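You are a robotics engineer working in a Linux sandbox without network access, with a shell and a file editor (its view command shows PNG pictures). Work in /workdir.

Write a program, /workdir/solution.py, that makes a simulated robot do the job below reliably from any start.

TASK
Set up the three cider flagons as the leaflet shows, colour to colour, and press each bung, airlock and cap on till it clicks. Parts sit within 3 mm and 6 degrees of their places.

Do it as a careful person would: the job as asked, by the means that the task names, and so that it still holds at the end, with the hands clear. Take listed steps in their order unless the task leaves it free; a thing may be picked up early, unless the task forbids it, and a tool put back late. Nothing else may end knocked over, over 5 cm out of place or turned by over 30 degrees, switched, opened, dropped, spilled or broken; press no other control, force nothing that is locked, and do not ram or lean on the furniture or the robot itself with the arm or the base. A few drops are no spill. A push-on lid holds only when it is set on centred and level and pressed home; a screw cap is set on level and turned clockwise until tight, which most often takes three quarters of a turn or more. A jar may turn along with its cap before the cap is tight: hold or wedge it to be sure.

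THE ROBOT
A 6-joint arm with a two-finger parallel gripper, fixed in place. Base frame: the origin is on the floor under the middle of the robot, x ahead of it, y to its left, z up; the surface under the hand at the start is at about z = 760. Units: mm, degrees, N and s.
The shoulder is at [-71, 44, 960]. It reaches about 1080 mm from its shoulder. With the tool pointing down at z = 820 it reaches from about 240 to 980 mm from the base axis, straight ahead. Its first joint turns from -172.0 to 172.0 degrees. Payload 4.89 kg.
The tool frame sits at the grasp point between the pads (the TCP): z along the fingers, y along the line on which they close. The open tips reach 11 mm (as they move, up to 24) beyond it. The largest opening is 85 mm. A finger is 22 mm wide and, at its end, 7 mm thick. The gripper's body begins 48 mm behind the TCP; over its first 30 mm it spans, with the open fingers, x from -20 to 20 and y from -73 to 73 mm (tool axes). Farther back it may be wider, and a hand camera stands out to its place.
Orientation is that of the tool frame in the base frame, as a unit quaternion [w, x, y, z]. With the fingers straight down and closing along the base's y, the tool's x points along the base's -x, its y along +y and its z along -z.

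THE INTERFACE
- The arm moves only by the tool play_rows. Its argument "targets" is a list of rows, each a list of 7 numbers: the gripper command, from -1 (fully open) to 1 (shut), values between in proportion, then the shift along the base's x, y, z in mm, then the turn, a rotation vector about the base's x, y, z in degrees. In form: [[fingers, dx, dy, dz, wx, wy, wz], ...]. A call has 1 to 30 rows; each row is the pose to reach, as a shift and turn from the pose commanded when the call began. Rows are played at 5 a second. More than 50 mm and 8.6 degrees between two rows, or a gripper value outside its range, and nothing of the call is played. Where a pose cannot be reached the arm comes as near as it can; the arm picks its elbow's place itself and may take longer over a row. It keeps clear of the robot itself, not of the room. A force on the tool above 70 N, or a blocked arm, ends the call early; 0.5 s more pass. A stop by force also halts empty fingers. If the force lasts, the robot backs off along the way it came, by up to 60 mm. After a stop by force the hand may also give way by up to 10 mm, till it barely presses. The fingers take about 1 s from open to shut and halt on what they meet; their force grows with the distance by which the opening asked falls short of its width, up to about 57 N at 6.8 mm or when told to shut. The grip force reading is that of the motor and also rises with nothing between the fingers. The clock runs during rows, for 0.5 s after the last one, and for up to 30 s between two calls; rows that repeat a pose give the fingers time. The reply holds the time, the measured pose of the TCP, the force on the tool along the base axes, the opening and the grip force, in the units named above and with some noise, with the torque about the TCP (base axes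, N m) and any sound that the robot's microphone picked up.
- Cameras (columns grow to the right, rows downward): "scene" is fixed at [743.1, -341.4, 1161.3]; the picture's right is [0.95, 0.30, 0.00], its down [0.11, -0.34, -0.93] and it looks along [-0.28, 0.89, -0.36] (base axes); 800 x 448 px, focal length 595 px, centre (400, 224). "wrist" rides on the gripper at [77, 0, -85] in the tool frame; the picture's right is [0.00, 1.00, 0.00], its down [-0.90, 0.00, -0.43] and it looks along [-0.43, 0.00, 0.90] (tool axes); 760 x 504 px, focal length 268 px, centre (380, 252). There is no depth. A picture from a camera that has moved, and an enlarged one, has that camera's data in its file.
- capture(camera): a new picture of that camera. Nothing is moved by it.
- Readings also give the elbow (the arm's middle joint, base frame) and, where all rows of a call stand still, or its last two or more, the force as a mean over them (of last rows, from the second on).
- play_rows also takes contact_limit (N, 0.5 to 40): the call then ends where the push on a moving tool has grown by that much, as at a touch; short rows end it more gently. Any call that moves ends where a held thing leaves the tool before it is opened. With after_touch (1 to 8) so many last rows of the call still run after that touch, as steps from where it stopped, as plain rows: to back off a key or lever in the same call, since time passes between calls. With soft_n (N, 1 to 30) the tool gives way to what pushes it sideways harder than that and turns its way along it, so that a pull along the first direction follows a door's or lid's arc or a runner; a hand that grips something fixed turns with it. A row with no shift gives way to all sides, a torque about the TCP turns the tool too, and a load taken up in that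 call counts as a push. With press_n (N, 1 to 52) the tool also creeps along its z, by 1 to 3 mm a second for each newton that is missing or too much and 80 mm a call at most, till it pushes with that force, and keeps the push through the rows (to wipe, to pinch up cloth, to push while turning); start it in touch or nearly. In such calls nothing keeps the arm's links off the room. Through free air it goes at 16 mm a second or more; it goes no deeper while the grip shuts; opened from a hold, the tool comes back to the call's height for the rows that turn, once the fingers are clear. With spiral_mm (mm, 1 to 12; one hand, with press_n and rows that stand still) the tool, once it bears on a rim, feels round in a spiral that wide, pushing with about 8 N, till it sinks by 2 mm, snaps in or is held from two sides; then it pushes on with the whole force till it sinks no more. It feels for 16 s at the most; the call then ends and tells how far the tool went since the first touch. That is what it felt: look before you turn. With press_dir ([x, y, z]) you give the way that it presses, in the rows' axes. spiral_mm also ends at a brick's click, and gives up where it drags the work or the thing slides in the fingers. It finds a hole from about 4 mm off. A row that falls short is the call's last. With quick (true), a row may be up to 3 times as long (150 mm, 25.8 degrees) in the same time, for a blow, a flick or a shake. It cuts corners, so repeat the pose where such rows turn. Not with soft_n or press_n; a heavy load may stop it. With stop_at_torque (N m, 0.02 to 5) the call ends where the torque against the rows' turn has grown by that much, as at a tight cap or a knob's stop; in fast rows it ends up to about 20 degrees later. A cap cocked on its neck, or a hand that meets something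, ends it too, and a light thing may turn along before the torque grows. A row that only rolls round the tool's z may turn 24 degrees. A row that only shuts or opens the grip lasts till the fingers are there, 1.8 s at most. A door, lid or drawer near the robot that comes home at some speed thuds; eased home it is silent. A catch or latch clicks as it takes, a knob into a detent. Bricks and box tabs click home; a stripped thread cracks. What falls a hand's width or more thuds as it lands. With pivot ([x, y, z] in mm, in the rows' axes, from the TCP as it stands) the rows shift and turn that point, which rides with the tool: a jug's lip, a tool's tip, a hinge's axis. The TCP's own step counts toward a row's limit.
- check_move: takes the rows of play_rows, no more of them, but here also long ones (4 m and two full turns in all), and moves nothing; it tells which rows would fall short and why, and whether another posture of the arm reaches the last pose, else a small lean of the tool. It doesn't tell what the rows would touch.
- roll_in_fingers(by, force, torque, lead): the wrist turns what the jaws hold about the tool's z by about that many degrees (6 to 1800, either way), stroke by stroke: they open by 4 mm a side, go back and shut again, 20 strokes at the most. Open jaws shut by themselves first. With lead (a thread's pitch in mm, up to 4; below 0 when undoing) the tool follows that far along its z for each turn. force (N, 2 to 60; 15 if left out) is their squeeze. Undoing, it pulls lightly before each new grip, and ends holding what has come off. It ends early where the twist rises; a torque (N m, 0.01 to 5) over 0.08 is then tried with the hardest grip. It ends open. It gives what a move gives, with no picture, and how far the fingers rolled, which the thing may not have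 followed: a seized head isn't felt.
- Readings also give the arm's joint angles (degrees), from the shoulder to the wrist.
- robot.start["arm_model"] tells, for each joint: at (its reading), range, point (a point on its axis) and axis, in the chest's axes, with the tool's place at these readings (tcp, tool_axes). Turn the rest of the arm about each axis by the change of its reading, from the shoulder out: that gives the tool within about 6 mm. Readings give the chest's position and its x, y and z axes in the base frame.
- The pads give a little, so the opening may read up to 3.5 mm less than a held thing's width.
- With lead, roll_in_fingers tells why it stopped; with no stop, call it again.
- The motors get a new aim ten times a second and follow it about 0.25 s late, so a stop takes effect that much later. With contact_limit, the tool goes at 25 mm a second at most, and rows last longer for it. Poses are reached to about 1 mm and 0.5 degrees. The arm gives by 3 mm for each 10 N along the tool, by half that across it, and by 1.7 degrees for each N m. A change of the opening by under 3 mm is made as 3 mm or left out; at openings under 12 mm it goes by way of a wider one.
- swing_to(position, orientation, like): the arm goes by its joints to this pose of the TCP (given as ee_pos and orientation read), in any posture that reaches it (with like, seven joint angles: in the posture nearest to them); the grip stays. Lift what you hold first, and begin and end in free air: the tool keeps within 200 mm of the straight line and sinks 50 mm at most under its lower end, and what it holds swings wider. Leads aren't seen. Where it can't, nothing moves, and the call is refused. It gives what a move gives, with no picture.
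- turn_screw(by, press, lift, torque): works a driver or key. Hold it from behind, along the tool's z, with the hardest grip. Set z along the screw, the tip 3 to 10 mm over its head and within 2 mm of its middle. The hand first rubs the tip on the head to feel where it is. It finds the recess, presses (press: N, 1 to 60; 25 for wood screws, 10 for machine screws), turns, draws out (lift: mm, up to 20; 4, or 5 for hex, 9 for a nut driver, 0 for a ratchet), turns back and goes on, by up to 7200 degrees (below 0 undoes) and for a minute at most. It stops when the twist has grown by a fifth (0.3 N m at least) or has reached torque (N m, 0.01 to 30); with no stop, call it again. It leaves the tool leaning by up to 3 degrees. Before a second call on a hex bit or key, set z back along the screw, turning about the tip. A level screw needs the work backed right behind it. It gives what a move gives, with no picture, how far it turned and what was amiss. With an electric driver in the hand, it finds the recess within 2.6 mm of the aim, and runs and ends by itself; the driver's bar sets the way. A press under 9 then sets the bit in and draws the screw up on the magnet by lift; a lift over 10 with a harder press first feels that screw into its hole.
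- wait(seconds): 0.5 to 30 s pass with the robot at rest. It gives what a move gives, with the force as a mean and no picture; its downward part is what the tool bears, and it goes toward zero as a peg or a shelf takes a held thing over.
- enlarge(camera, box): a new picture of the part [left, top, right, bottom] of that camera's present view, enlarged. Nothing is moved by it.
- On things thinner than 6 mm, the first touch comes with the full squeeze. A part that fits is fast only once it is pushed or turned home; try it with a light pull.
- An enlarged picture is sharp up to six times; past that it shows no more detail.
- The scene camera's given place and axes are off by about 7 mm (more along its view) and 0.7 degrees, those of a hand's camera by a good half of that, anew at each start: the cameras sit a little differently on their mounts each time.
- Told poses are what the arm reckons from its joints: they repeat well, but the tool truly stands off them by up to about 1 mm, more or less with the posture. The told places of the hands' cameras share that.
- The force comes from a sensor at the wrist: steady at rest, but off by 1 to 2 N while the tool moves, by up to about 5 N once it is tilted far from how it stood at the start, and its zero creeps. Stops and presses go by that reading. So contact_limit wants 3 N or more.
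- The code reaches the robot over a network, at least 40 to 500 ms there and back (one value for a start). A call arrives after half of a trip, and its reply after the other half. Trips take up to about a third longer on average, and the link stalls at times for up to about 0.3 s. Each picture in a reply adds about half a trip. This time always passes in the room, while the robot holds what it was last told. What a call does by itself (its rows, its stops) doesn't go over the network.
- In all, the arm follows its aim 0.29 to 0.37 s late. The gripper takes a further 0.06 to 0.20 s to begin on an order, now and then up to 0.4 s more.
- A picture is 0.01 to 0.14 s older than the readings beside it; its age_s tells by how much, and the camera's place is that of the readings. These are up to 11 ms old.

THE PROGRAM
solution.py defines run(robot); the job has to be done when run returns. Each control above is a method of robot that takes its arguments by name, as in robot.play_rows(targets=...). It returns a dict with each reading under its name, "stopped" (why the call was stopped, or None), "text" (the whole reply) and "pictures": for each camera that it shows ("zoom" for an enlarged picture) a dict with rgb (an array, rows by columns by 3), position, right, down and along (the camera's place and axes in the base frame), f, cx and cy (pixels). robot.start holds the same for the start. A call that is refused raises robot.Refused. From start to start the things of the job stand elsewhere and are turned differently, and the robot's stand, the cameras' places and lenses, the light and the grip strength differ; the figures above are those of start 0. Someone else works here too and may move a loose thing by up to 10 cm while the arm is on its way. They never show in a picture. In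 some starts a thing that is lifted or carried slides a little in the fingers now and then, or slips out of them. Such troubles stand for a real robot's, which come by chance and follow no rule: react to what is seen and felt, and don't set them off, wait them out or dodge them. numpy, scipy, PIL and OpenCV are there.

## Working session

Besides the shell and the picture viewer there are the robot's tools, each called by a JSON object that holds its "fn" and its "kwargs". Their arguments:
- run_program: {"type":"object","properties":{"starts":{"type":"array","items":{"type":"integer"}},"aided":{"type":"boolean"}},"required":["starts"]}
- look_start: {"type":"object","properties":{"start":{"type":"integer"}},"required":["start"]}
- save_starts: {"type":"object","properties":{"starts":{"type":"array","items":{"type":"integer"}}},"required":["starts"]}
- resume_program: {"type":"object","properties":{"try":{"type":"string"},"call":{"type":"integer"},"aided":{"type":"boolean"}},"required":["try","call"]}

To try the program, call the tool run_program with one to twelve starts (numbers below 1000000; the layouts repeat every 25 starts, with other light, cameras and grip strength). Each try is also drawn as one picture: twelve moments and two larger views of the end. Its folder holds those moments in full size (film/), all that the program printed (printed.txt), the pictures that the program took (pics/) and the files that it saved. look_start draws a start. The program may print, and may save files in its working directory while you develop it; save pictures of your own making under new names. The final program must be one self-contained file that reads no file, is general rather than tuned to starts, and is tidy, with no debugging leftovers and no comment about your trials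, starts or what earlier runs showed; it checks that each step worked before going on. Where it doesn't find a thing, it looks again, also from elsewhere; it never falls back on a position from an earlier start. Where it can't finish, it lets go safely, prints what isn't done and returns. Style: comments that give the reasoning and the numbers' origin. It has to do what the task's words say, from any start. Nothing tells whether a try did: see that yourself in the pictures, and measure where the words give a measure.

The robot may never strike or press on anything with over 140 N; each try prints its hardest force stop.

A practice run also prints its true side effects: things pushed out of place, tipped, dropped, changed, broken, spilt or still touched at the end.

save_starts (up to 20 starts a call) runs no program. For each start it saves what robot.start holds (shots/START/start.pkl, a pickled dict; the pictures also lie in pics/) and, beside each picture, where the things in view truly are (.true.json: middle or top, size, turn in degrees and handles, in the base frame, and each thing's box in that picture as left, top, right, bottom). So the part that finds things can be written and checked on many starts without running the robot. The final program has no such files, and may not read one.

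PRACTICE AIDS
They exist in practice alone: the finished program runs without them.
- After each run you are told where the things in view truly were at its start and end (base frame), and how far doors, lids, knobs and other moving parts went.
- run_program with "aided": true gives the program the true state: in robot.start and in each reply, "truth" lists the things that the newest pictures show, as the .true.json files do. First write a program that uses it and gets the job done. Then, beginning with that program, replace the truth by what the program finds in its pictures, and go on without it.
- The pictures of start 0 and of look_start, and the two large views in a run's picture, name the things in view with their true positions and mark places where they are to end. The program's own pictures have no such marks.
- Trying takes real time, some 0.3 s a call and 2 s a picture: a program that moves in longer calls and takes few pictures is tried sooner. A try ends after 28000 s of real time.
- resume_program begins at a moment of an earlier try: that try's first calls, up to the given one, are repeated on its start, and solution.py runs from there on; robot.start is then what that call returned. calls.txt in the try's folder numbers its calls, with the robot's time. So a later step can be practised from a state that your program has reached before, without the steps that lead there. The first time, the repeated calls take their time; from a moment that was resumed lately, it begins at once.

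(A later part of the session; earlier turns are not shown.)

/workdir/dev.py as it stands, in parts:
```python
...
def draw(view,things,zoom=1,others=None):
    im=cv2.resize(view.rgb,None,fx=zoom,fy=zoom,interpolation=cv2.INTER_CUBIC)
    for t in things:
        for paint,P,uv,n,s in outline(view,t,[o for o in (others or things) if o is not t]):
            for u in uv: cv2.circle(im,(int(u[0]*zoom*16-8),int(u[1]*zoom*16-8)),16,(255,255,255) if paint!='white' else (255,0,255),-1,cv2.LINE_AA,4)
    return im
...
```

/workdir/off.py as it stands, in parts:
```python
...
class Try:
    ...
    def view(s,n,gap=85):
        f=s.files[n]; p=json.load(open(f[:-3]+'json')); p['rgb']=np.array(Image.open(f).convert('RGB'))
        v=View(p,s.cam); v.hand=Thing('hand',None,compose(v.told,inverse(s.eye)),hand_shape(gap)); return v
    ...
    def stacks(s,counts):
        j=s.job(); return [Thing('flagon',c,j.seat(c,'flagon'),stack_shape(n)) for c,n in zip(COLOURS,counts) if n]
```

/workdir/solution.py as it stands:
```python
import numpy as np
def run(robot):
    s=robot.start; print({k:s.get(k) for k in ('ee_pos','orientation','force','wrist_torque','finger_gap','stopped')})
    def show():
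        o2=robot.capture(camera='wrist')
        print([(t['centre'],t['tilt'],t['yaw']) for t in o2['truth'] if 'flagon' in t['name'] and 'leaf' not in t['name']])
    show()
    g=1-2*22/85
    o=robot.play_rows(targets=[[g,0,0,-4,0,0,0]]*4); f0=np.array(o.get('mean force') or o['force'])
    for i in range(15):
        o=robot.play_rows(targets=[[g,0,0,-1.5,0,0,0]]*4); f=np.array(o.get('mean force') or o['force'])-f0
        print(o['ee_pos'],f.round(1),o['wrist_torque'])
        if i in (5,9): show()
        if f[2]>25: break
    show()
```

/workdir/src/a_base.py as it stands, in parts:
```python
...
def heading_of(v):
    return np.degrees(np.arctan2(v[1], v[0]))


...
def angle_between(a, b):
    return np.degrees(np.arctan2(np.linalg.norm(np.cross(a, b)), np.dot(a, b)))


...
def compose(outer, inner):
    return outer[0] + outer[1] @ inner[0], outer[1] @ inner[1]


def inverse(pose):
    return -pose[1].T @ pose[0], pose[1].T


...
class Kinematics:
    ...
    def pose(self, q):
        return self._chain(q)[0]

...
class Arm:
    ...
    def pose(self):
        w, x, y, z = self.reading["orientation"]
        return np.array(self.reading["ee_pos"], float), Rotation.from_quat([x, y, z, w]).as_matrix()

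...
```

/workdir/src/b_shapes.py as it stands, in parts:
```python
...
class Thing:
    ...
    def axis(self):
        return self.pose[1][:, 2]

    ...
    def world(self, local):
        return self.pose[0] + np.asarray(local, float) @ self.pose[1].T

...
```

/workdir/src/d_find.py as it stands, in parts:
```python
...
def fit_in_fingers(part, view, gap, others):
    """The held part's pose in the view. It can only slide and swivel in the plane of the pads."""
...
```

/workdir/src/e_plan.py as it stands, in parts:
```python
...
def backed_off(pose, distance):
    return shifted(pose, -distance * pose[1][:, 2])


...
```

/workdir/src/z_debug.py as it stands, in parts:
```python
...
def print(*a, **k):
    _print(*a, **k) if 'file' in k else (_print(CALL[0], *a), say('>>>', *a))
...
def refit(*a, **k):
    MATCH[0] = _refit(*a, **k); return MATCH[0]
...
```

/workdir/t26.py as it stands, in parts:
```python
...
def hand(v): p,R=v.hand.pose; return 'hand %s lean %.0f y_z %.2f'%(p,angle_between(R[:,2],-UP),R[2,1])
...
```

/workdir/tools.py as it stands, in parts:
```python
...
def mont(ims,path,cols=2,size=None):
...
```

{"fn": "resume_program", "kwargs": {"try": "051_start400", "call": 206, "aided": true}}

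```text
start 400: the program ran to its end; ended at 483 s after 20 calls; force stops 0; side effects: cider blue flagon is still touched; picture: runs/052_start400/film.png
truly, at the start (base frame, mm): stoneware flagon middle [369.0, 611.0, 807.0], turned -30.0 degrees; stoneware flagon middle [467.0, 716.0, 807.0], turned -61.0 degrees; stoneware flagon middle [387.0, 336.0, 807.0], turned 125.0 degrees; bung middle [563.0, 225.0, 753.0], turned -35.0 degrees; airlock middle [482.0, 212.0, 756.0], turned -30.0 degrees; dust cap middle [496.0, 302.0, 746.0], turned 50.0 degrees; bung middle [554.0, 659.0, 753.0], turned -140.0 degrees; airlock middle [538.0, 443.0, 782.0], turned -22.0 degrees; dust cap middle [643.0, 195.0, 746.0], turned -136.0 degrees; bung middle [619.0, 617.0, 753.0], turned -109.0 degrees; airlock middle [599.0, 583.0, 756.0], turned 46.0 degrees; dust cap middle [413.0, 472.0, 746.0], turned -5.0 degrees; apple middle [-30.0, 496.0, 793.0], turned -153.0 degrees; apple middle [35.0, 559.0, 792.0], turned 130.0 degrees; apple middle [98.0, 623.0, 791.0], turned -145.0 degrees; right balance pan middle [-18.0, 760.0, 877.0], turned to 0.0 degrees (shut -10.0, open 10.0)
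truly, at the end (base frame, mm): stoneware flagon middle [506.0, 568.0, 813.0], turned -45.0 degrees; stoneware flagon middle [581.0, 491.0, 813.0], turned -45.0 degrees; stoneware flagon middle [659.0, 415.0, 814.0], turned -43.0 degrees; bung middle [563.0, 225.0, 753.0], turned -35.0 degrees; airlock middle [482.0, 212.0, 756.0], turned -30.0 degrees; dust cap middle [496.0, 302.0, 746.0], turned 50.0 degrees; airlock middle [559.0, 128.0, 756.0], turned 91.0 degrees; dust cap middle [643.0, 195.0, 746.0], turned -136.0 degrees; bung middle [619.0, 617.0, 753.0], turned -109.0 degrees; dust cap middle [413.0, 472.0, 746.0], turned -5.0 degrees; airlock stand middle [745.0, 342.0, 755.0], turned -45.0 degrees; cider flagons leaflet middle [797.0, 634.0, 873.0], turned -45.0 degrees; cheese mould middle [771.0, 160.0, 771.0], turned -45.0 degrees; curd middle [893.0, 176.0, 769.0], turned -45.0 degrees; curd middle [952.0, 235.0, 769.0], turned -45.0 degrees
truly, parts that move: right balance pan turns from -10 (shut) to 10 (open) degrees: 0 at the start, 0 to 0 on the way, 0 at the end; left balance pan turns from -10 (shut) to 10 (open) degrees: 0 at the start, 0 to 0 on the way, 0 at the end
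{'ee_pos': [660.6, 414.1, 905.2], 'orientation': [-0.004, 0.966, -0.258, -0.014], 'force': [-0.2, -0.4, -6.3], 'wrist_torque': [0.04, -0.03, -0.01], 'finger_gap': 33.7, 'stopped': None}
[([506.0, 568.0, 813.0], 0, -45.0), ([581.0, 491.0, 813.0], 0, -45.0), ([659.0, 415.0, 833.0], 2, -43.0)]
[660.9, 414.6, 899.8] [ 0.1 -0.1  0. ] [0.04, -0.01, 0.0]
[660.4, 414.2, 898.3] [ 0.2 -0.   0.1] [0.06, 0.01, 0.0]
[660.4, 414.4, 897.3] [ 0.2 -0.2 -0.2] [0.05, 0.02, 0.01]
[660.6, 414.5, 895.7] [ 0.  -0.1 -0.2] [0.06, -0.02, -0.01]
[661.0, 414.5, 894.9] [ 0.4 -1.1  0.9] [0.02, -0.02, 0.01]
[661.0, 414.1, 894.1] [ 0.6 -2.4  3.5] [-0.09, -0.03, 0.02]
[([506.0, 568.0, 813.0], 0, -45.0), ([581.0, 491.0, 813.0], 0, -45.0), ([659.0, 415.0, 822.0], 2, -43.0)]
[661.0, 413.9, 893.3] [ 0.9 -3.8  6.4] [-0.22, -0.03, 0.03]
[660.7, 414.7, 889.2] [ 0.3 -1.5  1.5] [-0.1, -0.03, 0.03]
[660.6, 414.4, 888.1] [-0.1 -0.3  0.3] [-0.08, -0.08, 0.0]
[660.6, 414.3, 886.9] [-0.3 -0.4  0.1] [-0.02, -0.04, 0.0]
[([506.0, 568.0, 813.0], 0, -45.0), ([581.0, 491.0, 813.0], 0, -45.0), ([659.0, 415.0, 815.0], 1, -43.0)]
[660.6, 414.2, 885.9] [-0.6 -0.3  2.4] [-0.03, -0.04, 0.01]
[660.4, 414.2, 885.8] [-1.3  0.   6. ] [-0.07, -0.05, -0.02]
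[660.1, 414.3, 885.7] [-1.9  0.4  9.1] [-0.03, -0.05, -0.01]
[659.6, 414.7, 885.5] [-3.  1. 13.] [0.01, 0.02, -0.05]
[660.0, 414.6, 885.6] [-5.   0.6 15.7] [-0.05, 0.11, -0.03]
[([506.0, 568.0, 813.0], 0, -45.0), ([581.0, 491.0, 813.0], 0, -45.0), ([659.0, 415.0, 814.0], 0, -43.0)]
```

{"fn": "resume_program", "kwargs": {"try": "051_start404", "call": 119, "aided": true}}

```text
start 404: the program ran to its end; ended at 319 s after 17 calls; force stops 0; side effects: cider yellow flagon is still touched; picture: runs/053_start404/film.png
truly, at the start (base frame, mm): stoneware flagon middle [473.0, 612.0, 807.0], turned 13.0 degrees; stoneware flagon middle [575.0, 745.0, 807.0], turned 122.0 degrees; stoneware flagon middle [338.0, 369.0, 807.0], turned -20.0 degrees; bung middle [680.0, 264.0, 753.0], turned 126.0 degrees; airlock middle [901.0, 339.0, 756.0], turned 70.0 degrees; dust cap middle [469.0, 319.0, 746.0], turned -93.0 degrees; bung middle [723.0, 569.0, 753.0], turned -164.0 degrees; airlock middle [569.0, 349.0, 756.0], turned -120.0 degrees; dust cap middle [711.0, 184.0, 746.0], turned 177.0 degrees; bung middle [466.0, 482.0, 753.0], turned -148.0 degrees; airlock middle [598.0, 174.0, 756.0], turned 16.0 degrees; dust cap middle [808.0, 490.0, 746.0], turned 146.0 degrees; apple middle [41.0, 496.0, 793.0], turned -153.0 degrees; apple middle [106.0, 559.0, 792.0], turned 130.0 degrees; apple middle [169.0, 623.0, 791.0], turned -145.0 degrees; quince middle [258.0, 704.0, 801.0], turned 44.0 degrees
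truly, at the end (base frame, mm): stoneware flagon middle [576.0, 565.0, 813.0], turned -45.0 degrees; stoneware flagon middle [654.0, 491.0, 824.0], turned -47.0 degrees; stoneware flagon middle [338.0, 369.0, 807.0], turned -20.0 degrees; bung middle [680.0, 264.0, 753.0], turned 126.0 degrees; airlock middle [901.0, 339.0, 756.0], turned 70.0 degrees; dust cap middle [469.0, 319.0, 746.0], turned -93.0 degrees; bung middle [723.0, 569.0, 753.0], turned -164.0 degrees; airlock middle [569.0, 349.0, 756.0], turned -120.0 degrees; dust cap middle [711.0, 184.0, 746.0], turned 177.0 degrees; bung middle [466.0, 482.0, 753.0], turned -148.0 degrees; airlock middle [598.0, 174.0, 756.0], turned 16.0 degrees; dust cap middle [495.0, 223.0, 746.0], turned -19.0 degrees; airlock stand middle [815.0, 342.0, 755.0], turned -45.0 degrees; cider flagons leaflet middle [867.0, 634.0, 873.0], turned -45.0 degrees; cheese mould middle [841.0, 160.0, 771.0], turned -45.0 degrees
truly, parts that move: right balance pan turns from -10 (shut) to 10 (open) degrees: 0 at the start, 0 to 0 on the way, 0 at the end; left balance pan turns from -10 (shut) to 10 (open) degrees: 0 at the start, 0 to 0 on the way, 0 at the end
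{'ee_pos': [650.2, 482.9, 907.0], 'orientation': [0.037, 0.864, 0.499, -0.058], 'force': [-0.1, 0.1, -6.4], 'wrist_torque': [-0.07, 0.02, 0.01], 'finger_gap': 32.5, 'stopped': None}
[([576.0, 565.0, 813.0], 0, -45.0), ([655.0, 491.0, 834.0], 6, -47.0), ([338.0, 369.0, 807.0], 0, -20.0)]
[650.2, 482.4, 901.6] [0.2 0.2 0. ] [-0.1, -0.01, 0.01]
[650.1, 482.6, 899.3] [0.2 0.1 0.1] [-0.06, 0.02, 0.01]
[650.3, 482.4, 898.2] [0.  0.2 0.1] [-0.08, -0.06, 0.02]
[649.9, 482.4, 897.7] [-0.8 -0.1  2.9] [-0.04, -0.04, 0.01]
[649.6, 482.4, 897.6] [-1.4 -0.4  6.2] [-0.03, -0.1, 0.02]
[649.1, 483.0, 897.5] [-2.3 -1.7 10.3] [-0.19, -0.18, -0.02]
[([576.0, 565.0, 813.0], 0, -45.0), ([655.0, 491.0, 825.0], 6, -47.0), ([338.0, 369.0, 807.0], 0, -20.0)]
[649.4, 482.8, 897.5] [-3.6 -1.8 12.7] [-0.15, -0.05, -0.02]
[648.8, 482.6, 897.3] [-4.2 -2.  16.2] [-0.14, -0.17, -0.01]
[649.0, 482.6, 897.4] [-5.4 -2.3 18.7] [-0.11, -0.1, -0.01]
[649.0, 482.6, 897.3] [-6.3 -2.6 20.6] [-0.13, -0.08, -0.01]
[([576.0, 565.0, 813.0], 0, -45.0), ([655.0, 491.0, 825.0], 6, -47.0), ([338.0, 369.0, 807.0], 0, -20.0)]
[648.6, 482.8, 897.2] [-7.7 -3.1 24.5] [-0.14, -0.04, 0.01]
[648.2, 483.0, 897.0] [-8.3 -3.3 26.3] [-0.17, -0.09, 0.02]
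[([576.0, 565.0, 813.0], 0, -45.0), ([654.0, 491.0, 824.0], 6, -47.0), ([338.0, 369.0, 807.0], 0, -20.0)]
```

```bash
cd /workdir && cp old/final_v3.py solution.py; sed -n 20,40p off.py; sed -n '/^def outline/,$p' src/c_see.py
```

```text
    def view(s,n,gap=85):
        f=s.files[n]; p=json.load(open(f[:-3]+'json')); p['rgb']=np.array(Image.open(f).convert('RGB'))
        v=View(p,s.cam); v.hand=Thing('hand',None,compose(v.told,inverse(s.eye)),hand_shape(gap)); return v
    def job(s):
        class R: start=s.start
        j=Job(R); j.camera,j.table,j.fixed,j.loose=s.cam,s.table,s.fixed,dict(s.loose); return j
    def stacks(s,counts):
        j=s.job(); return [Thing('flagon',c,j.seat(c,'flagon'),stack_shape(n)) for c,n in zip(COLOURS,counts) if n]
def outline(view, thing, others=(), count=48):
    """Where the thing's paints should end in a view, one entry to a paint and piece:
    (paint, points in the room, their pixels, outward normals, mm to a pixel)."""
    found = []
    for piece in thing.pieces:
        paint, corners = thing.paint(piece), thing.world(piece.points)
        pixels, depth = view.project(corners)
        if paint not in PAINTS or depth.min() < 20:
            continue
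        order = cv2.convexHull(np.float32(pixels), returnPoints=False)[:, 0]
        order = np.append(order, order[0])
        sides = np.diff(pixels[order], axis=0)
        lengths = np.linalg.norm(sides, axis=1)
        run = np.append(0.0, np.cumsum(lengths))
        number = int(np.clip(run[-1] / 2, 8, count))
        marks = (np.arange(number) + 0.5) * run[-1] / number
        side = np.searchsorted(run, marks) - 1
        share = ((marks - run[side]) / lengths[side])[:, None]
        points = (1 - share) * corners[order[side]] + share * corners[order[side + 1]]
        normals = sides[side, ::-1] * [1, -1] / lengths[side, None]
        pixels, depth = view.project(points)
        scale = depth / view.f
        # No edge shows where something stands in front, or where the same paint goes on behind.
        beside = view.rays(pixels + normals * np.maximum(1.5, 0.8 / scale)[:, None])
        beside /= np.linalg.norm(beside, axis=1, keepdims=True)
        company = [thing, *others]
        keep = (view.sample("clear", pixels) > 0.99) & np.isinf(view.first_hit(beside, company, paint))
        keep &= view.first_hit(beside, company) > np.linalg.norm(points - view.pose[0], axis=1) - 6.0
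        if keep.any():
            found.append((paint, points[keep], pixels[keep], normals[keep], scale[keep]))
    return found


def find_edges(view, paint, pixels, normals, reach, fade):
    """How many pixels along each normal the paint ends, within `reach` pixels, and where such an
    end was found at all. Gloss mirrors the room near an outline, so the paint may fade `fade`
    pixels early; the edge itself is where the colour changes most."""
    step = max(0.8, reach / 10)
    half, back = int(np.ceil(reach / step)), int(fade / step)
    offsets = step * np.arange(-half - 3 - back, half + 4)
    line = pixels[:, None] + offsets[:, None] * normals[:, None]
    share, colours = view.sample(paint, line), view.sample(view.rgb, line).astype(float)

    def windows(values, length):
        return np.lib.stride_tricks.sliding_window_view(values, length, axis=1)

    inside = windows(share, back + 2).max(axis=2)[:, :2 * half + 1]
    outside = windows(share[:, back + 5:], 2).mean(axis=2)
    logs = windows(log_colour(colours[:, back:]), 7)
    change = logs @ np.array([0.2, 0.4, 0.4, 0, -0.4, -0.4, -0.2])
    change = np.linalg.norm(change - 0.6 * change.mean(axis=2, keepdims=True), axis=2)
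    strength = change * inside * (1 - 0.8 * outside)
    strength *= windows(view.sample("clear", line[:, back:]), 7).min(axis=2) > 0.99
    offsets = offsets[back + 3:-3]
    best = np.argmax(strength * (1 - 0.4 * np.abs(offsets) / reach), axis=1)
    rows = np.arange(len(best))
    # The blur mixes the two colours evenly about the true edge, which places it between pixels.
    colours = colours[rows[:, None], back + best[:, None] + np.arange(7)]
    inner, outer = colours[:, :1], colours[:, -1:]
    mix = np.sum((colours - outer) * (inner - outer), axis=2) / (np.sum((inner - outer) ** 2, axis=2) + 1)
    offset = offsets[best] + step * (np.clip(mix, 0, 1).sum(axis=1) - 3.5)
    return offset, (strength[rows, best] > 0.08) & ((inside - outside)[rows, best] > 0.25)


def fade_of(thing):
    """How far inside its outline a thing's colour shows for sure: glaze mirrors more than plastic."""
    return 5.0 if thing.kind == "flagon" else 2.0


# The spread of the hand camera's mount, as described (mm, degrees), and of the table's level.
MOUNT_AND_LEVEL = np.array([4.0, 4.0, 4.0, 0.4, 0.4, 0.4, 20.0])


def fit(things, views, others=(), reaches=(8, 5, 3, 2, 1.5), calibrate=False, axes=np.eye(3)):
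    """Moves things, within their freedom along `axes`, till their outlines lie on the edges in
    the views; these are sought within each of the `reaches` (mm) in turn. With `calibrate` the
    camera's mount and the table's level are found as well. Returns the share of each thing's
    visible outline that was matched."""
    camera, size = views[0].camera, 6 * len(things) + 7
    spread = np.concatenate([thing.freedom for thing in things] + [MOUNT_AND_LEVEL * calibrate])
    moved = np.zeros(size)                             # so far, in units of the spread
    moved[-7:-1] = camera.mount / MOUNT_AND_LEVEL[:6] * calibrate
    for reach in reaches:
        rows, errors, sigmas = [np.zeros((0, size))], [[]], [[]]
        matched, total = np.zeros(len(things)), np.full(len(things), 4.0)
        for view, (index, thing) in product(views, enumerate(things)):
            origin, eye = view.pose
            rest = [other for other in (*things, *others) if other is not thing]
            for paint, points, pixels, normals, scale in outline(view, thing, rest):
                offset, ok = find_edges(view, paint, pixels, normals, max(reach / scale.mean(), 1.5),
                                        fade_of(thing) / scale.mean())
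                sigma = np.maximum(0.35 * scale, 0.3)  # a third of a pixel, or the shapes' own error
                matched[index] += np.sum(ok & (np.abs(offset) * scale < 3 * sigma))
                total[index] += len(ok)
                # The way in which each point has to move to shift its edge by 1 mm.
                slope = -np.sum(normals * (pixels - view.centre), axis=1) / view.f
                way = np.column_stack([normals, slope]) @ eye.T
                row = np.zeros((len(ok), size))
                row[:, 6 * index:6 * index + 6] = np.hstack(
                    [way @ axes, np.radians(np.cross(points - thing.middle, way)) @ axes])
                row[:, -7:] = np.hstack(
                    [-way @ eye, -np.radians(np.cross(points - origin, way)) @ eye, way[:, 2:]])
                rows.append(row[ok])
                errors.append((offset * scale)[ok])
                sigmas.append(sigma[ok])
        rows, errors, sigmas = np.vstack(rows) * spread, np.concatenate(errors), np.concatenate(sigmas)
        step = np.zeros(size)
        for width in (reach, reach / 2, reach / 4, reach / 8):       # ever stricter with outliers
            misfit = (errors - rows @ step) / np.maximum(width, 2 * sigmas)
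            # Neighbouring edge points err alike: eight of them count as one.
            weighted = rows.T / (8 * sigmas ** 2 * (1 + misfit ** 2) ** 2)
            step = np.linalg.solve(weighted @ rows + np.eye(size), weighted @ errors - moved)
        moved += step
        step *= spread
        camera.mount += step[-7:-1]
        for index, thing in enumerate(things):
            shift, spin = step[6 * index:6 * index + 6].reshape(2, 3) @ axes.T
            pivot, spin = thing.middle, turn(spin)
            thing.pose = (pivot + spin @ (thing.pose[0] - pivot) + shift + UP * step[-1],
                          spin @ thing.pose[1])
    return matched / total


def refit(thing, views, others, reach, axes=np.eye(3)):
    """Fits a thing whose pose may well be right already. A wide search can stray to the edge of
    a glare, so it counts only where it matches clearly more than a narrow one."""
    wide = thing.at(thing.pose)
    matched = fit([thing], views, others, (2, 1.5, 1.5), axes=axes)[0]
    more = fit([wide], views, others, (reach, 0.6 * reach, 2.5, 1.5, 1.5), axes=axes)[0]
    if more > matched + 0.03:
        thing.pose, matched = wide.pose, more
    return matched
```

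{"fn": "save_starts", "kwargs": {"starts": [404,400,401]}}

```text
shots/404: start.pkl, pics/000_scene.true.json, pics/000_wrist.true.json
shots/400: start.pkl, pics/000_scene.true.json, pics/000_wrist.true.json
shots/401: start.pkl, pics/000_scene.true.json, pics/000_wrist.true.json
```

```bash
cd /workdir && cat > t31.py <<'E'
from off import *
import dev
T=Try('051_start404'); st=T.stacks((1,0,0)); f=T.loose['yellow','flagon']
others=T.fixed+st+[t for t in T.loose.values() if t.kind!='flagon' or t.colour=='blue']
def desc(t): return 'foot %s tilt %.1f head %.0f'%(t.pose[0],angle_between(t.axis,UP),heading_of(t.axis))
f.freedom=STANDING; refit(f,[T.view(119,52)],others,6); print(desc(f))
tool=backed_off(T.view(119).hand.pose,-40); held=f.at(compose(inverse(tool),f.pose)); print('held',held.pose[0],held.axis)
_r=dev.refit
def rf(t,*a,**k):
    m=_r(t,*a,**k); MS.append((round(m,2),round(angle_between(t.axis,UP),1))); return m
dev.refit=rf; ims=[]
for n in (126,130,136,139,145,153,160,166,175):
    v=T.view(n,33); MS=[]
    part=held.at(compose(v.hand.pose,held.pose)); held.pose=compose(inverse(v.hand.pose),fit_in_fingers(part,v,33,others))
    p=held.at(compose(v.hand.pose,held.pose)); print(n,'hand lean %.1f'%angle_between(v.hand.pose[1][:,2],-UP),'neck in tool',held.world(UP*125),'swivel %.1f'%np.degrees(np.arctan2(held.axis[0],-held.axis[2])),[(float(a),float(b)) for a,b in MS],desc(p)); ims.append(draw(v,[p],1,others))
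mont([ims[i] for i in (0,1,3,4)],'v/a.png',2,1)
E
python t31.py
```

```text
Traceback (most recent call last):
  File "/workdir/t31.py", line 3, in <module>
    T=Try('051_start404'); st=T.stacks((1,0,0)); f=T.loose['yellow','flagon']
  File "/workdir/off.py", line 15, in __init__
    b.find_furniture()
    ~~~~~~~~~~~~~~~~^^
  File "/workdir/src/f_bench.py", line 134, in find_furniture
    self.arm.follow([(np.array([*point[:2], max(point[2], TABLE_GUESS + 375)]), axes)], rest=2)
    ~~~~~~~~~~~~~~~^^^^^^^^^^^^^^^^^^^^^^^^^^^^^^^^^^^^^^^^^^^^^^^^^^^^^^^^^^^^^^^^^^^^^^^^^^^^
  File "/workdir/src/a_base.py", line 271, in follow
    self.reading = self.listen(self.robot.play_rows(targets=targets, **options))
                               ^^^^^^^^^^^^^^^^^^^^
AttributeError: type object 'R' has no attribute 'play_rows'
```

View /workdir/v/a.png

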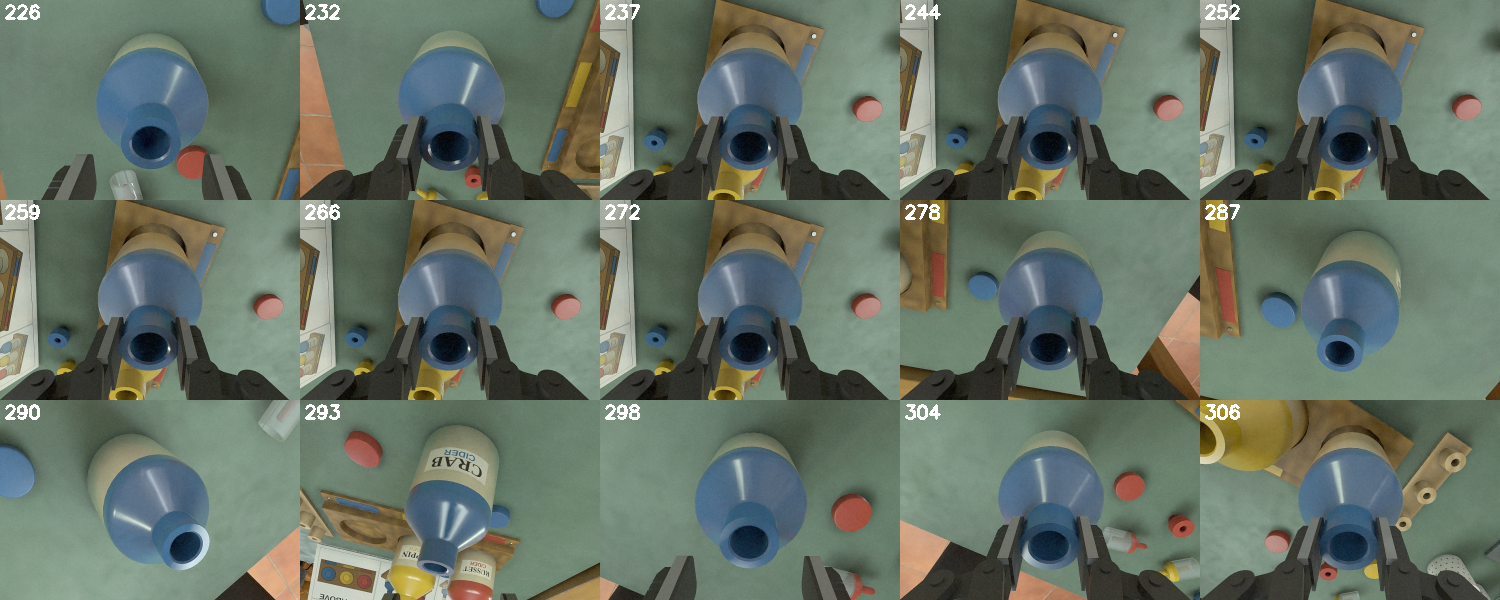

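```bash
cd /workdir && cmp solution.py old/final_v3.py && echo same && wc -l solution.py && python -c "import ast;ast.parse(open('solution.py').read())" && grep -n "open(\|truth\|start [0-9]\|debug" solution.py | head; grep -n "SET_IN_PUSH" -n src/*.py
```

```text
same
2282 solution.py
src/h_job.py:10:SET_IN_PUSH = 6.0            # less than makes a part creep between the pads, which takes 10 N
src/h_job.py:229:            proud = self.lower(tool, mouth + 6, SET_IN_PUSH)
```

```bash
cd /workdir && cat src/h_job.py
```

```text
# ------------------------------------------------------------------------------------------
# The job
# ------------------------------------------------------------------------------------------

# How high above its seat a part may be left for the fingertips to press. A bung that is turned so
# that its catch will take sticks first with just its chamfer in, and then 5 to 7 mm up.
CAUGHT = {"flagon": SUNK, "bung": 8.3, "airlock": SUNK, "cap": SUNK}
SET_IN_PUSH = 6.0            # less than makes a part creep between the pads, which takes 10 N
SCREWING_PUSH = 9.5          # as much as that allows: it keeps a flagon from turning with its bung
HARDEST_PRESS = 55.0         # push fits take up to 45 N; the robot stops by itself at 70
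# Where to feel for the way in, one try after the other: the chamfers catch about 1.5 mm.
FEELERS = [np.zeros(3)] * 2 + [1.8 * heading(a) for a in (0, 180, 90, 270)]
# Shut fingertips press on the middle; for the airlock's open cup they part, to bear on its rim.
PRESS_GAP = {"bung": 0, "airlock": 22, "cap": 0}
SQUARE = 2.5                 # of the 6 degrees allowed, more than half are left for error
TRIES = 8                    # for each part
CHECKS = 6                   # looks at a stack, each of which may lead to turning it or its bung


class Job(Handler):
    def __init__(self, robot):
        super().__init__(robot)
        self.tries, self.searches, self.parked = Counter(), Counter(), Counter()
        self.silent = Counter()      # (colour, kind): presses without a click since it was set in
        self.checks = Counter()      # colour: the looks that its stack still has coming
        self.off_centre = set()      # colours whose bung may be anywhere in the play of its catch
        self.handy = {}              # (colour, kind): where a part was when it was found easy to fit

    # -- choosing the next step

    def work(self):
        self.find_furniture()
        self.go_on()
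        self.checks = Counter(dict.fromkeys(self.stacks, 1))       # a last round of all three
        self.go_on()

    def go_on(self):
        while True:
            try:
                if not self.next_step():
                    return
            except Trouble as trouble:
                print(f"Trying again: {trouble}")
                self.free_hand()

    def next_step(self):
        """Does what is most pressing. Returns False when nothing is left that can be done."""
        for colour in self.stacks:
            if self.checks[colour]:
                self.checks[colour] -= 1
                self.check_stack(colour)
                return True
        # A set goes no further than its first part that has been given up.
        wanted = [key for colour in COLOURS for key in takewhile(
            lambda key: self.tries[key] < TRIES,
            [(colour, kind) for kind in KINDS if (colour, kind) not in self.home])]
        if not wanted:
            return False
        due = min(wanted, key=lambda key: (KINDS.index(key[1]), self.tries[key] // 3))
        # A part that is not due yet may come to light as the table empties, or be in the way.
        lost = [key for key in wanted if key not in self.loose
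                and (key == due or self.searches[key] < 2 + self.tries[due])]
        if lost:
            self.tries[due] += due in lost
            self.look_for(lost, due)
        elif awkward := [key for key in wanted if key in self.loose and self.is_awkward(key)]:
            key = min(awkward, key=lambda key: self.parked[key])
            self.parked[key] += 1
            self.park(key)
        else:
            self.tries[due] += 1
            self.set_up(due)
        return True

    def look_for(self, lost, due):
        self.searches.update(lost)
        self.search(max(self.searches[key] for key in lost) - 1)
        self.searches = Counter({key: self.searches[key] for key in self.missing()})
        colour, kind = due
        if due in self.missing() and kind != "flagon":
            # The survey covers only the table, and a part that slipped may have fallen into its seat.
            self.loose[due] = Thing(kind, colour, self.seat(*due))
            self.inspect(due)

    def is_on_seat(self, part):
        return -4 < self.proud(part) < CAUGHT[part.kind]

    def relief_at_turn_of(self, part):
        """The room as it will be when the part's turn has come, at its fullest."""
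        rank = KINDS.index(part.kind)
        stacks = [Thing("flagon", colour, self.seat(colour, "flagon"), stack_shape(count))
                  for colour in COLOURS if (count := rank + (colour != part.colour))]
        later = [other for other in self.loose.values()
                 if other is not part and KINDS.index(other.kind) >= rank]
        return self.table.relief(self.fixed + stacks + later)

    def plan_seating(self, part, relief, limit=30.0):
        def before_leaflet(tool):                      # its drawings have the parts' own colours
            return 0.7 * max(0.0, tool[1][:, 0] @ heading(self.front))
        return plan_transfer(self.kinematics, part, self.seat(*part.key), relief, limit,
                             (None, before_leaflet))

    # -- laying awkward parts aside

    def is_awkward(self, key):
        """Whether a small part lies in a flagon's way, or will be hard to fit from where it lies."""
        part = self.loose[key]
        if part.kind == "flagon" or self.parked[key] >= TRIES or self.is_on_seat(part):
            return False
        # A bung that is held from the side swivels between the pads as it meets the neck.
        if part.kind == "bung" and angle_between(part.axis, UP) > 25:
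            return True
        if np.linalg.norm(self.handy.get(key, np.inf) - part.middle) < 5:
            return False
        wells = [self.seat(colour, "flagon")[0] for colour in COLOURS if colour not in self.stacks]
        if any(np.hypot(*(part.corners - well)[:, :2].T).min() < WELL_RADIUS + 7 for well in wells):
            return True
        # A grasp that costs under 11 has 2 mm or more to spare all round.
        if not self.plan_seating(part, self.relief_at_turn_of(part), 30.0 if self.parked[key] else 11.0):
            return True
        self.handy[key] = part.middle
        return False

    def plan_parking(self, part):
        """A pose on the mat from which the part is easier to fit, and the transfer to it, or None."""
        relief, later = self.table.relief(self.things(part)), self.relief_at_turn_of(part)
        if not plan_transfer(self.kinematics, part, part.pose, relief, 60.0):      # no grasp at all
            return None
        # Airlocks only rest safely on their side. Other parts are stood up, if need be by way of their
        # side: from its head that takes two quarter turns, and a lying one may have to be turned first.
        tilt, stands = angle_between(part.axis, UP), part.kind != "airlock"
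        ways = (True,) if not stands or tilt > 125 else (False, True) if tilt > 25 else (False,)
        for lying, spot in product(ways, islice(self.free_spots(part), 4)):
            best, least = None, 45.0
            for goal in resting_poses(part.kind, spot, lying):
                onward = (plan_transfer(self.kinematics, part.at(goal), (spot, np.eye(3)), relief, 20.0)
                          if lying and stands else self.plan_seating(part.at(goal), later, min(least, 16.0)))
                there = onward and plan_transfer(self.kinematics, part, goal, relief,
                                                 min(least - onward.cost - 0.5, 30.0))
                if there:
                    best, least = (goal, there), there.cost + onward.cost
            if best:
                return best
        # Where the hand has no room to lean for that, the part is moved as it lies, each time to a new spot.
        foot, tried = np.array([*part.middle[:2], part.corners[:, 2].min()]), max(self.parked[part.key] - 1, 0)
        for spot in islice(self.free_spots(part), tried, tried + 4 * stands):
            goal = shifted(part.pose, spot - foot)
            if there := plan_transfer(self.kinematics, part, goal, relief):
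                return goal, there
        return None

    def park(self, key):
        """Lays a part on a free spot. Where the fingers have no room for that, its nearest neighbour
        is laid aside instead, or else the part is pushed clear."""
        part = self.inspect(key)
        plan = self.plan_parking(part)
        if not plan:
            near = {other: np.linalg.norm(self.loose[other].middle - part.middle) - self.loose[other].size
                    for other in self.loose if other != key}
            for other in sorted((other for other in near if near[other] < 100), key=near.get):
                if self.plan_parking(self.loose[other]):
                    part = self.inspect(other)
                    plan = self.plan_parking(part)
                    break
        if not plan:
            return self.shove(part)
        goal, transfer = plan
        self.arm.busy_with = part.colour
        self.take(part, transfer)
        self.lay_down(goal, transfer.leave, transfer.leave_opening)

    # -- fitting

    def has_clicked(self, part):
        return self.arm.clicks[part.colour] >= KINDS.index(part.kind)

    def set_up(self, key):
        colour, kind = key
        self.arm.busy_with = colour
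        part = self.inspect(key)
        if self.is_awkward(key):
            raise Trouble(f"the {part} has to be laid better first")
        if not self.is_on_seat(part) or (self.silent[key] >= 2 and not self.has_clicked(part)):
            self.silent[key] = 0
            self.set_in(part)
            part = self.loose[key]
        if kind == "flagon":
            pose = self.seat(*key)[0], turn(UP * heading_of(part.pose[1][:, 0]))
        else:
            pose = self.stacks[colour].pose
            self.silent[key] += 1
            self.press(part)
            if kind == "bung":
                self.off_centre.add(colour)
                if not self.has_clicked(part):
                    self.twist_home(part)
            if not self.has_clicked(part):
                raise Trouble(f"the {part} has not clicked")
        del self.loose[key]
        self.home.add(key)
        self.stacks[colour] = Thing("flagon", colour, pose, stack_shape(KINDS.index(kind) + 1))
        self.checks[colour] = CHECKS

    def set_in(self, part):
        """Takes a part, feels for the way into its seat, and leaves it there."""
        transfer = self.plan_seating(part, self.table.relief(self.things(part)))
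        if not transfer:
            self.handy.pop(part.key, None)
            raise Trouble(f"no grasp brings the {part} to its place")
        self.take(part, transfer)
        # A part that may be left higher up needs room for the fingers only that far down.
        spare = UP * (CAUGHT[part.kind] - SUNK)
        arm, planned, opening = self.arm, shifted(transfer.leave, spare), transfer.leave_opening
        mouth = MOUTH[part.kind] - SEATED[part.kind]
        # Where two tries have not brought a part home, the next two put it in some other way round.
        low_enough = CAUGHT[part.kind] if self.tries[part.key] % 4 in (1, 2) else SUNK
        for feeler in FEELERS:
            planned, opening = self.carry(shifted(self.seat(*part.key), spare), planned, opening)
            if part.colour in self.stacks:
                # Seen from the same spot as the held part, the arm's own error drops out.
                stack = self.stacks[part.colour]
                stack.freedom = np.array([1.0, 1.0, 0.0, 0.0, 0.0, 0.0])
                held = self.held.at(compose(arm.pose, self.held.pose))
                fit([stack], [self.look(stack)], [held, *self.things(stack)], reaches=(2, 1.5))
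            seat = shifted(self.seat(*part.key), feeler)
            tool, empty = self.tool_for(seat, planned), arm.force[2]
            proud = self.lower(tool, mouth + 6, SET_IN_PUSH)
            if SUNK < low_enough and SUNK <= proud < mouth + 2:
                self.push(part, tool, 26.0)            # at 30 N rubber begins to slide between the pads
                proud = arm.pose[0][2] - tool[0][2]
            if -6 < proud < low_enough:
                return self.release(opening)
            if not self.lift(empty, opening):
                return
            if proud <= -6:
                self.checks[part.colour] = CHECKS
                raise Trouble(f"the {part} met nothing at its place")
            if part.kind != "flagon":
                # An eighth of a turn takes a bung past its catch, and shows any part from a new side.
                ways = [way for way in self.ways_to_leave(shifted(seat, spare), planned)
                        if 25 < turn_between(way[1], planned) % 90 < 65]
                _, planned, opening = min(ways, key=itemgetter(0), default=(0, planned, opening))
        raise Trouble(f"the {part} does not find its way in")

    def push(self, part, tool, hardest):
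        """Pushes on, by 5 N a step, till the part clicks, the push has grown by `hardest`,
        or the tool is 5 mm under the pose that it has when the part is home."""
        arm = self.arm
        limit = arm.force[2] + hardest
        while not self.has_clicked(part) and arm.force[2] < limit and arm.pose[0][2] > tool[0][2] - 5:
            if arm.follow([shifted(arm.aim, -5 * GIVE * UP)], step=1.25, rest=1):
                return

    def press(self, part):
        """Presses a part that is on its seat straight down with the fingertips; in the grip it would
        slide. A light touch before and after tells how high it stands."""
        gap, above = PRESS_GAP[part.kind], CAUGHT[part.kind] + 10
        tool = self.hand_at(part, LENGTH[part.kind], gap, 11)
        self.go(shifted(tool, above * UP))
        self.arm.open_to(gap)
        proud = self.lower(tool, above, 4.0)
        at_bottom = part.kind == "bung" and proud < 2.5
        if -4 < proud < CAUGHT[part.kind] + 3 and not at_bottom and not self.has_clicked(part):
            self.push(part, tool, HARDEST_PRESS - 4.0)
            proud = self.lower(tool, 8.0 + max(proud, 0.0), 4.0)
        self.move([shifted(tool, (above + 15) * UP)], step=8.0)
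        if proud <= -4:
            del self.loose[part.key]
            raise Trouble(f"the {part} is not on its flagon")
        if proud > SUNK:
            raise Trouble(f"the {part} stands {proud:.0f} mm above its place")

    def twist_home(self, bung):
        """A bung's catch takes only within 18 degrees of each quarter turn, which doesn't show; in
        between, it sinks in without a click. So it is pressed down with a twist till it clicks."""
        centre = self.seat(*bung.key)[0]
        with self.gripping(bung, (0, -84), SCREWING_PUSH):
            for _ in range(25):
                if not self.has_clicked(bung):
                    self.twist(centre, -3)
            self.twist(centre, -9)                     # at its very edge the catch can let go again

    def centre_bung(self, stack):
        """A bung's catch has 9 degrees of play to each side, more than a part may be off. So the bung is
        rocked to both ends and brought back to the middle; the rubber takes up 2 to 3 degrees each way.
        Between the pads its head acts as an octagon, and follows the hand best when held by the flats."""
        bung = Thing("bung", stack.colour, self.seat(stack.colour, "bung"))
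        for _ in range(3):
            label = heading_of(stack.pose[1][:, 0])
            with self.gripping(bung, (-12, 12), SCREWING_PUSH, label + np.arange(22.5, 360, 45)):
                for angle in (-12, 24, -11):
                    self.twist(bung.pose[0], angle)
            # A flagon that has turned along leaves its bung off the middle by as much.
            stack = self.inspect_stack(stack.colour)
            if abs(wrap(heading_of(stack.pose[1][:, 0]) - label)) <= SQUARE:
                return

    def astray(self, colour):
        """By how much a stack's label is turned from the front."""
        return wrap(heading_of(self.stacks[colour].pose[1][:, 0]) - self.front)

    def check_stack(self, colour):
        """Looks at a stack, centres its new bung, and turns it by its neck if the label has strayed."""
        stack = self.inspect_stack(colour)
        if colour in self.off_centre and (colour, "bung") in self.home and self.checks[colour] > 2:
            self.centre_bung(stack)
            self.off_centre.remove(colour)
        # Under an airlock the neck is out of reach, but the straight presses from then on don't turn it.
        if abs(self.astray(colour)) <= SQUARE or (colour, "airlock") in self.home or not self.checks[colour]:
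            self.checks[colour] = 0
            return
        angle = np.clip(-self.astray(colour), -90, 90)
        with self.gripping(stack, (0, angle)):
            self.twist(stack.pose[0], angle)
        stack.pose = twisted(stack.pose, stack.pose[0], angle)

    def withdraw(self):
        """Takes the empty hand high over the table, clear of everything."""
        self.free_hand()
        if self.fixed:
            with suppress(Trouble):
                self.face(self.middle, 15, 480, lambda side: 0.0)

    def report(self):
        undone = [f"the {colour} {kind} is not in place" for kind in KINDS for colour in COLOURS
                  if (colour, kind) not in self.home]
        undone += [f"the {colour} flagon's label is {abs(self.astray(colour)):.0f} degrees off"
                   for colour in self.stacks if abs(self.astray(colour)) > 6]
        print(f"Not done: {'; '.join(undone)}." if undone else "All three flagons are set up.")


def run(robot):
    job = Job(robot)
    try:
        job.work()
    except (Trouble, robot.Refused) as trouble:
        print(f"Stopped: {trouble}")
    job.withdraw()
    job.report()
```

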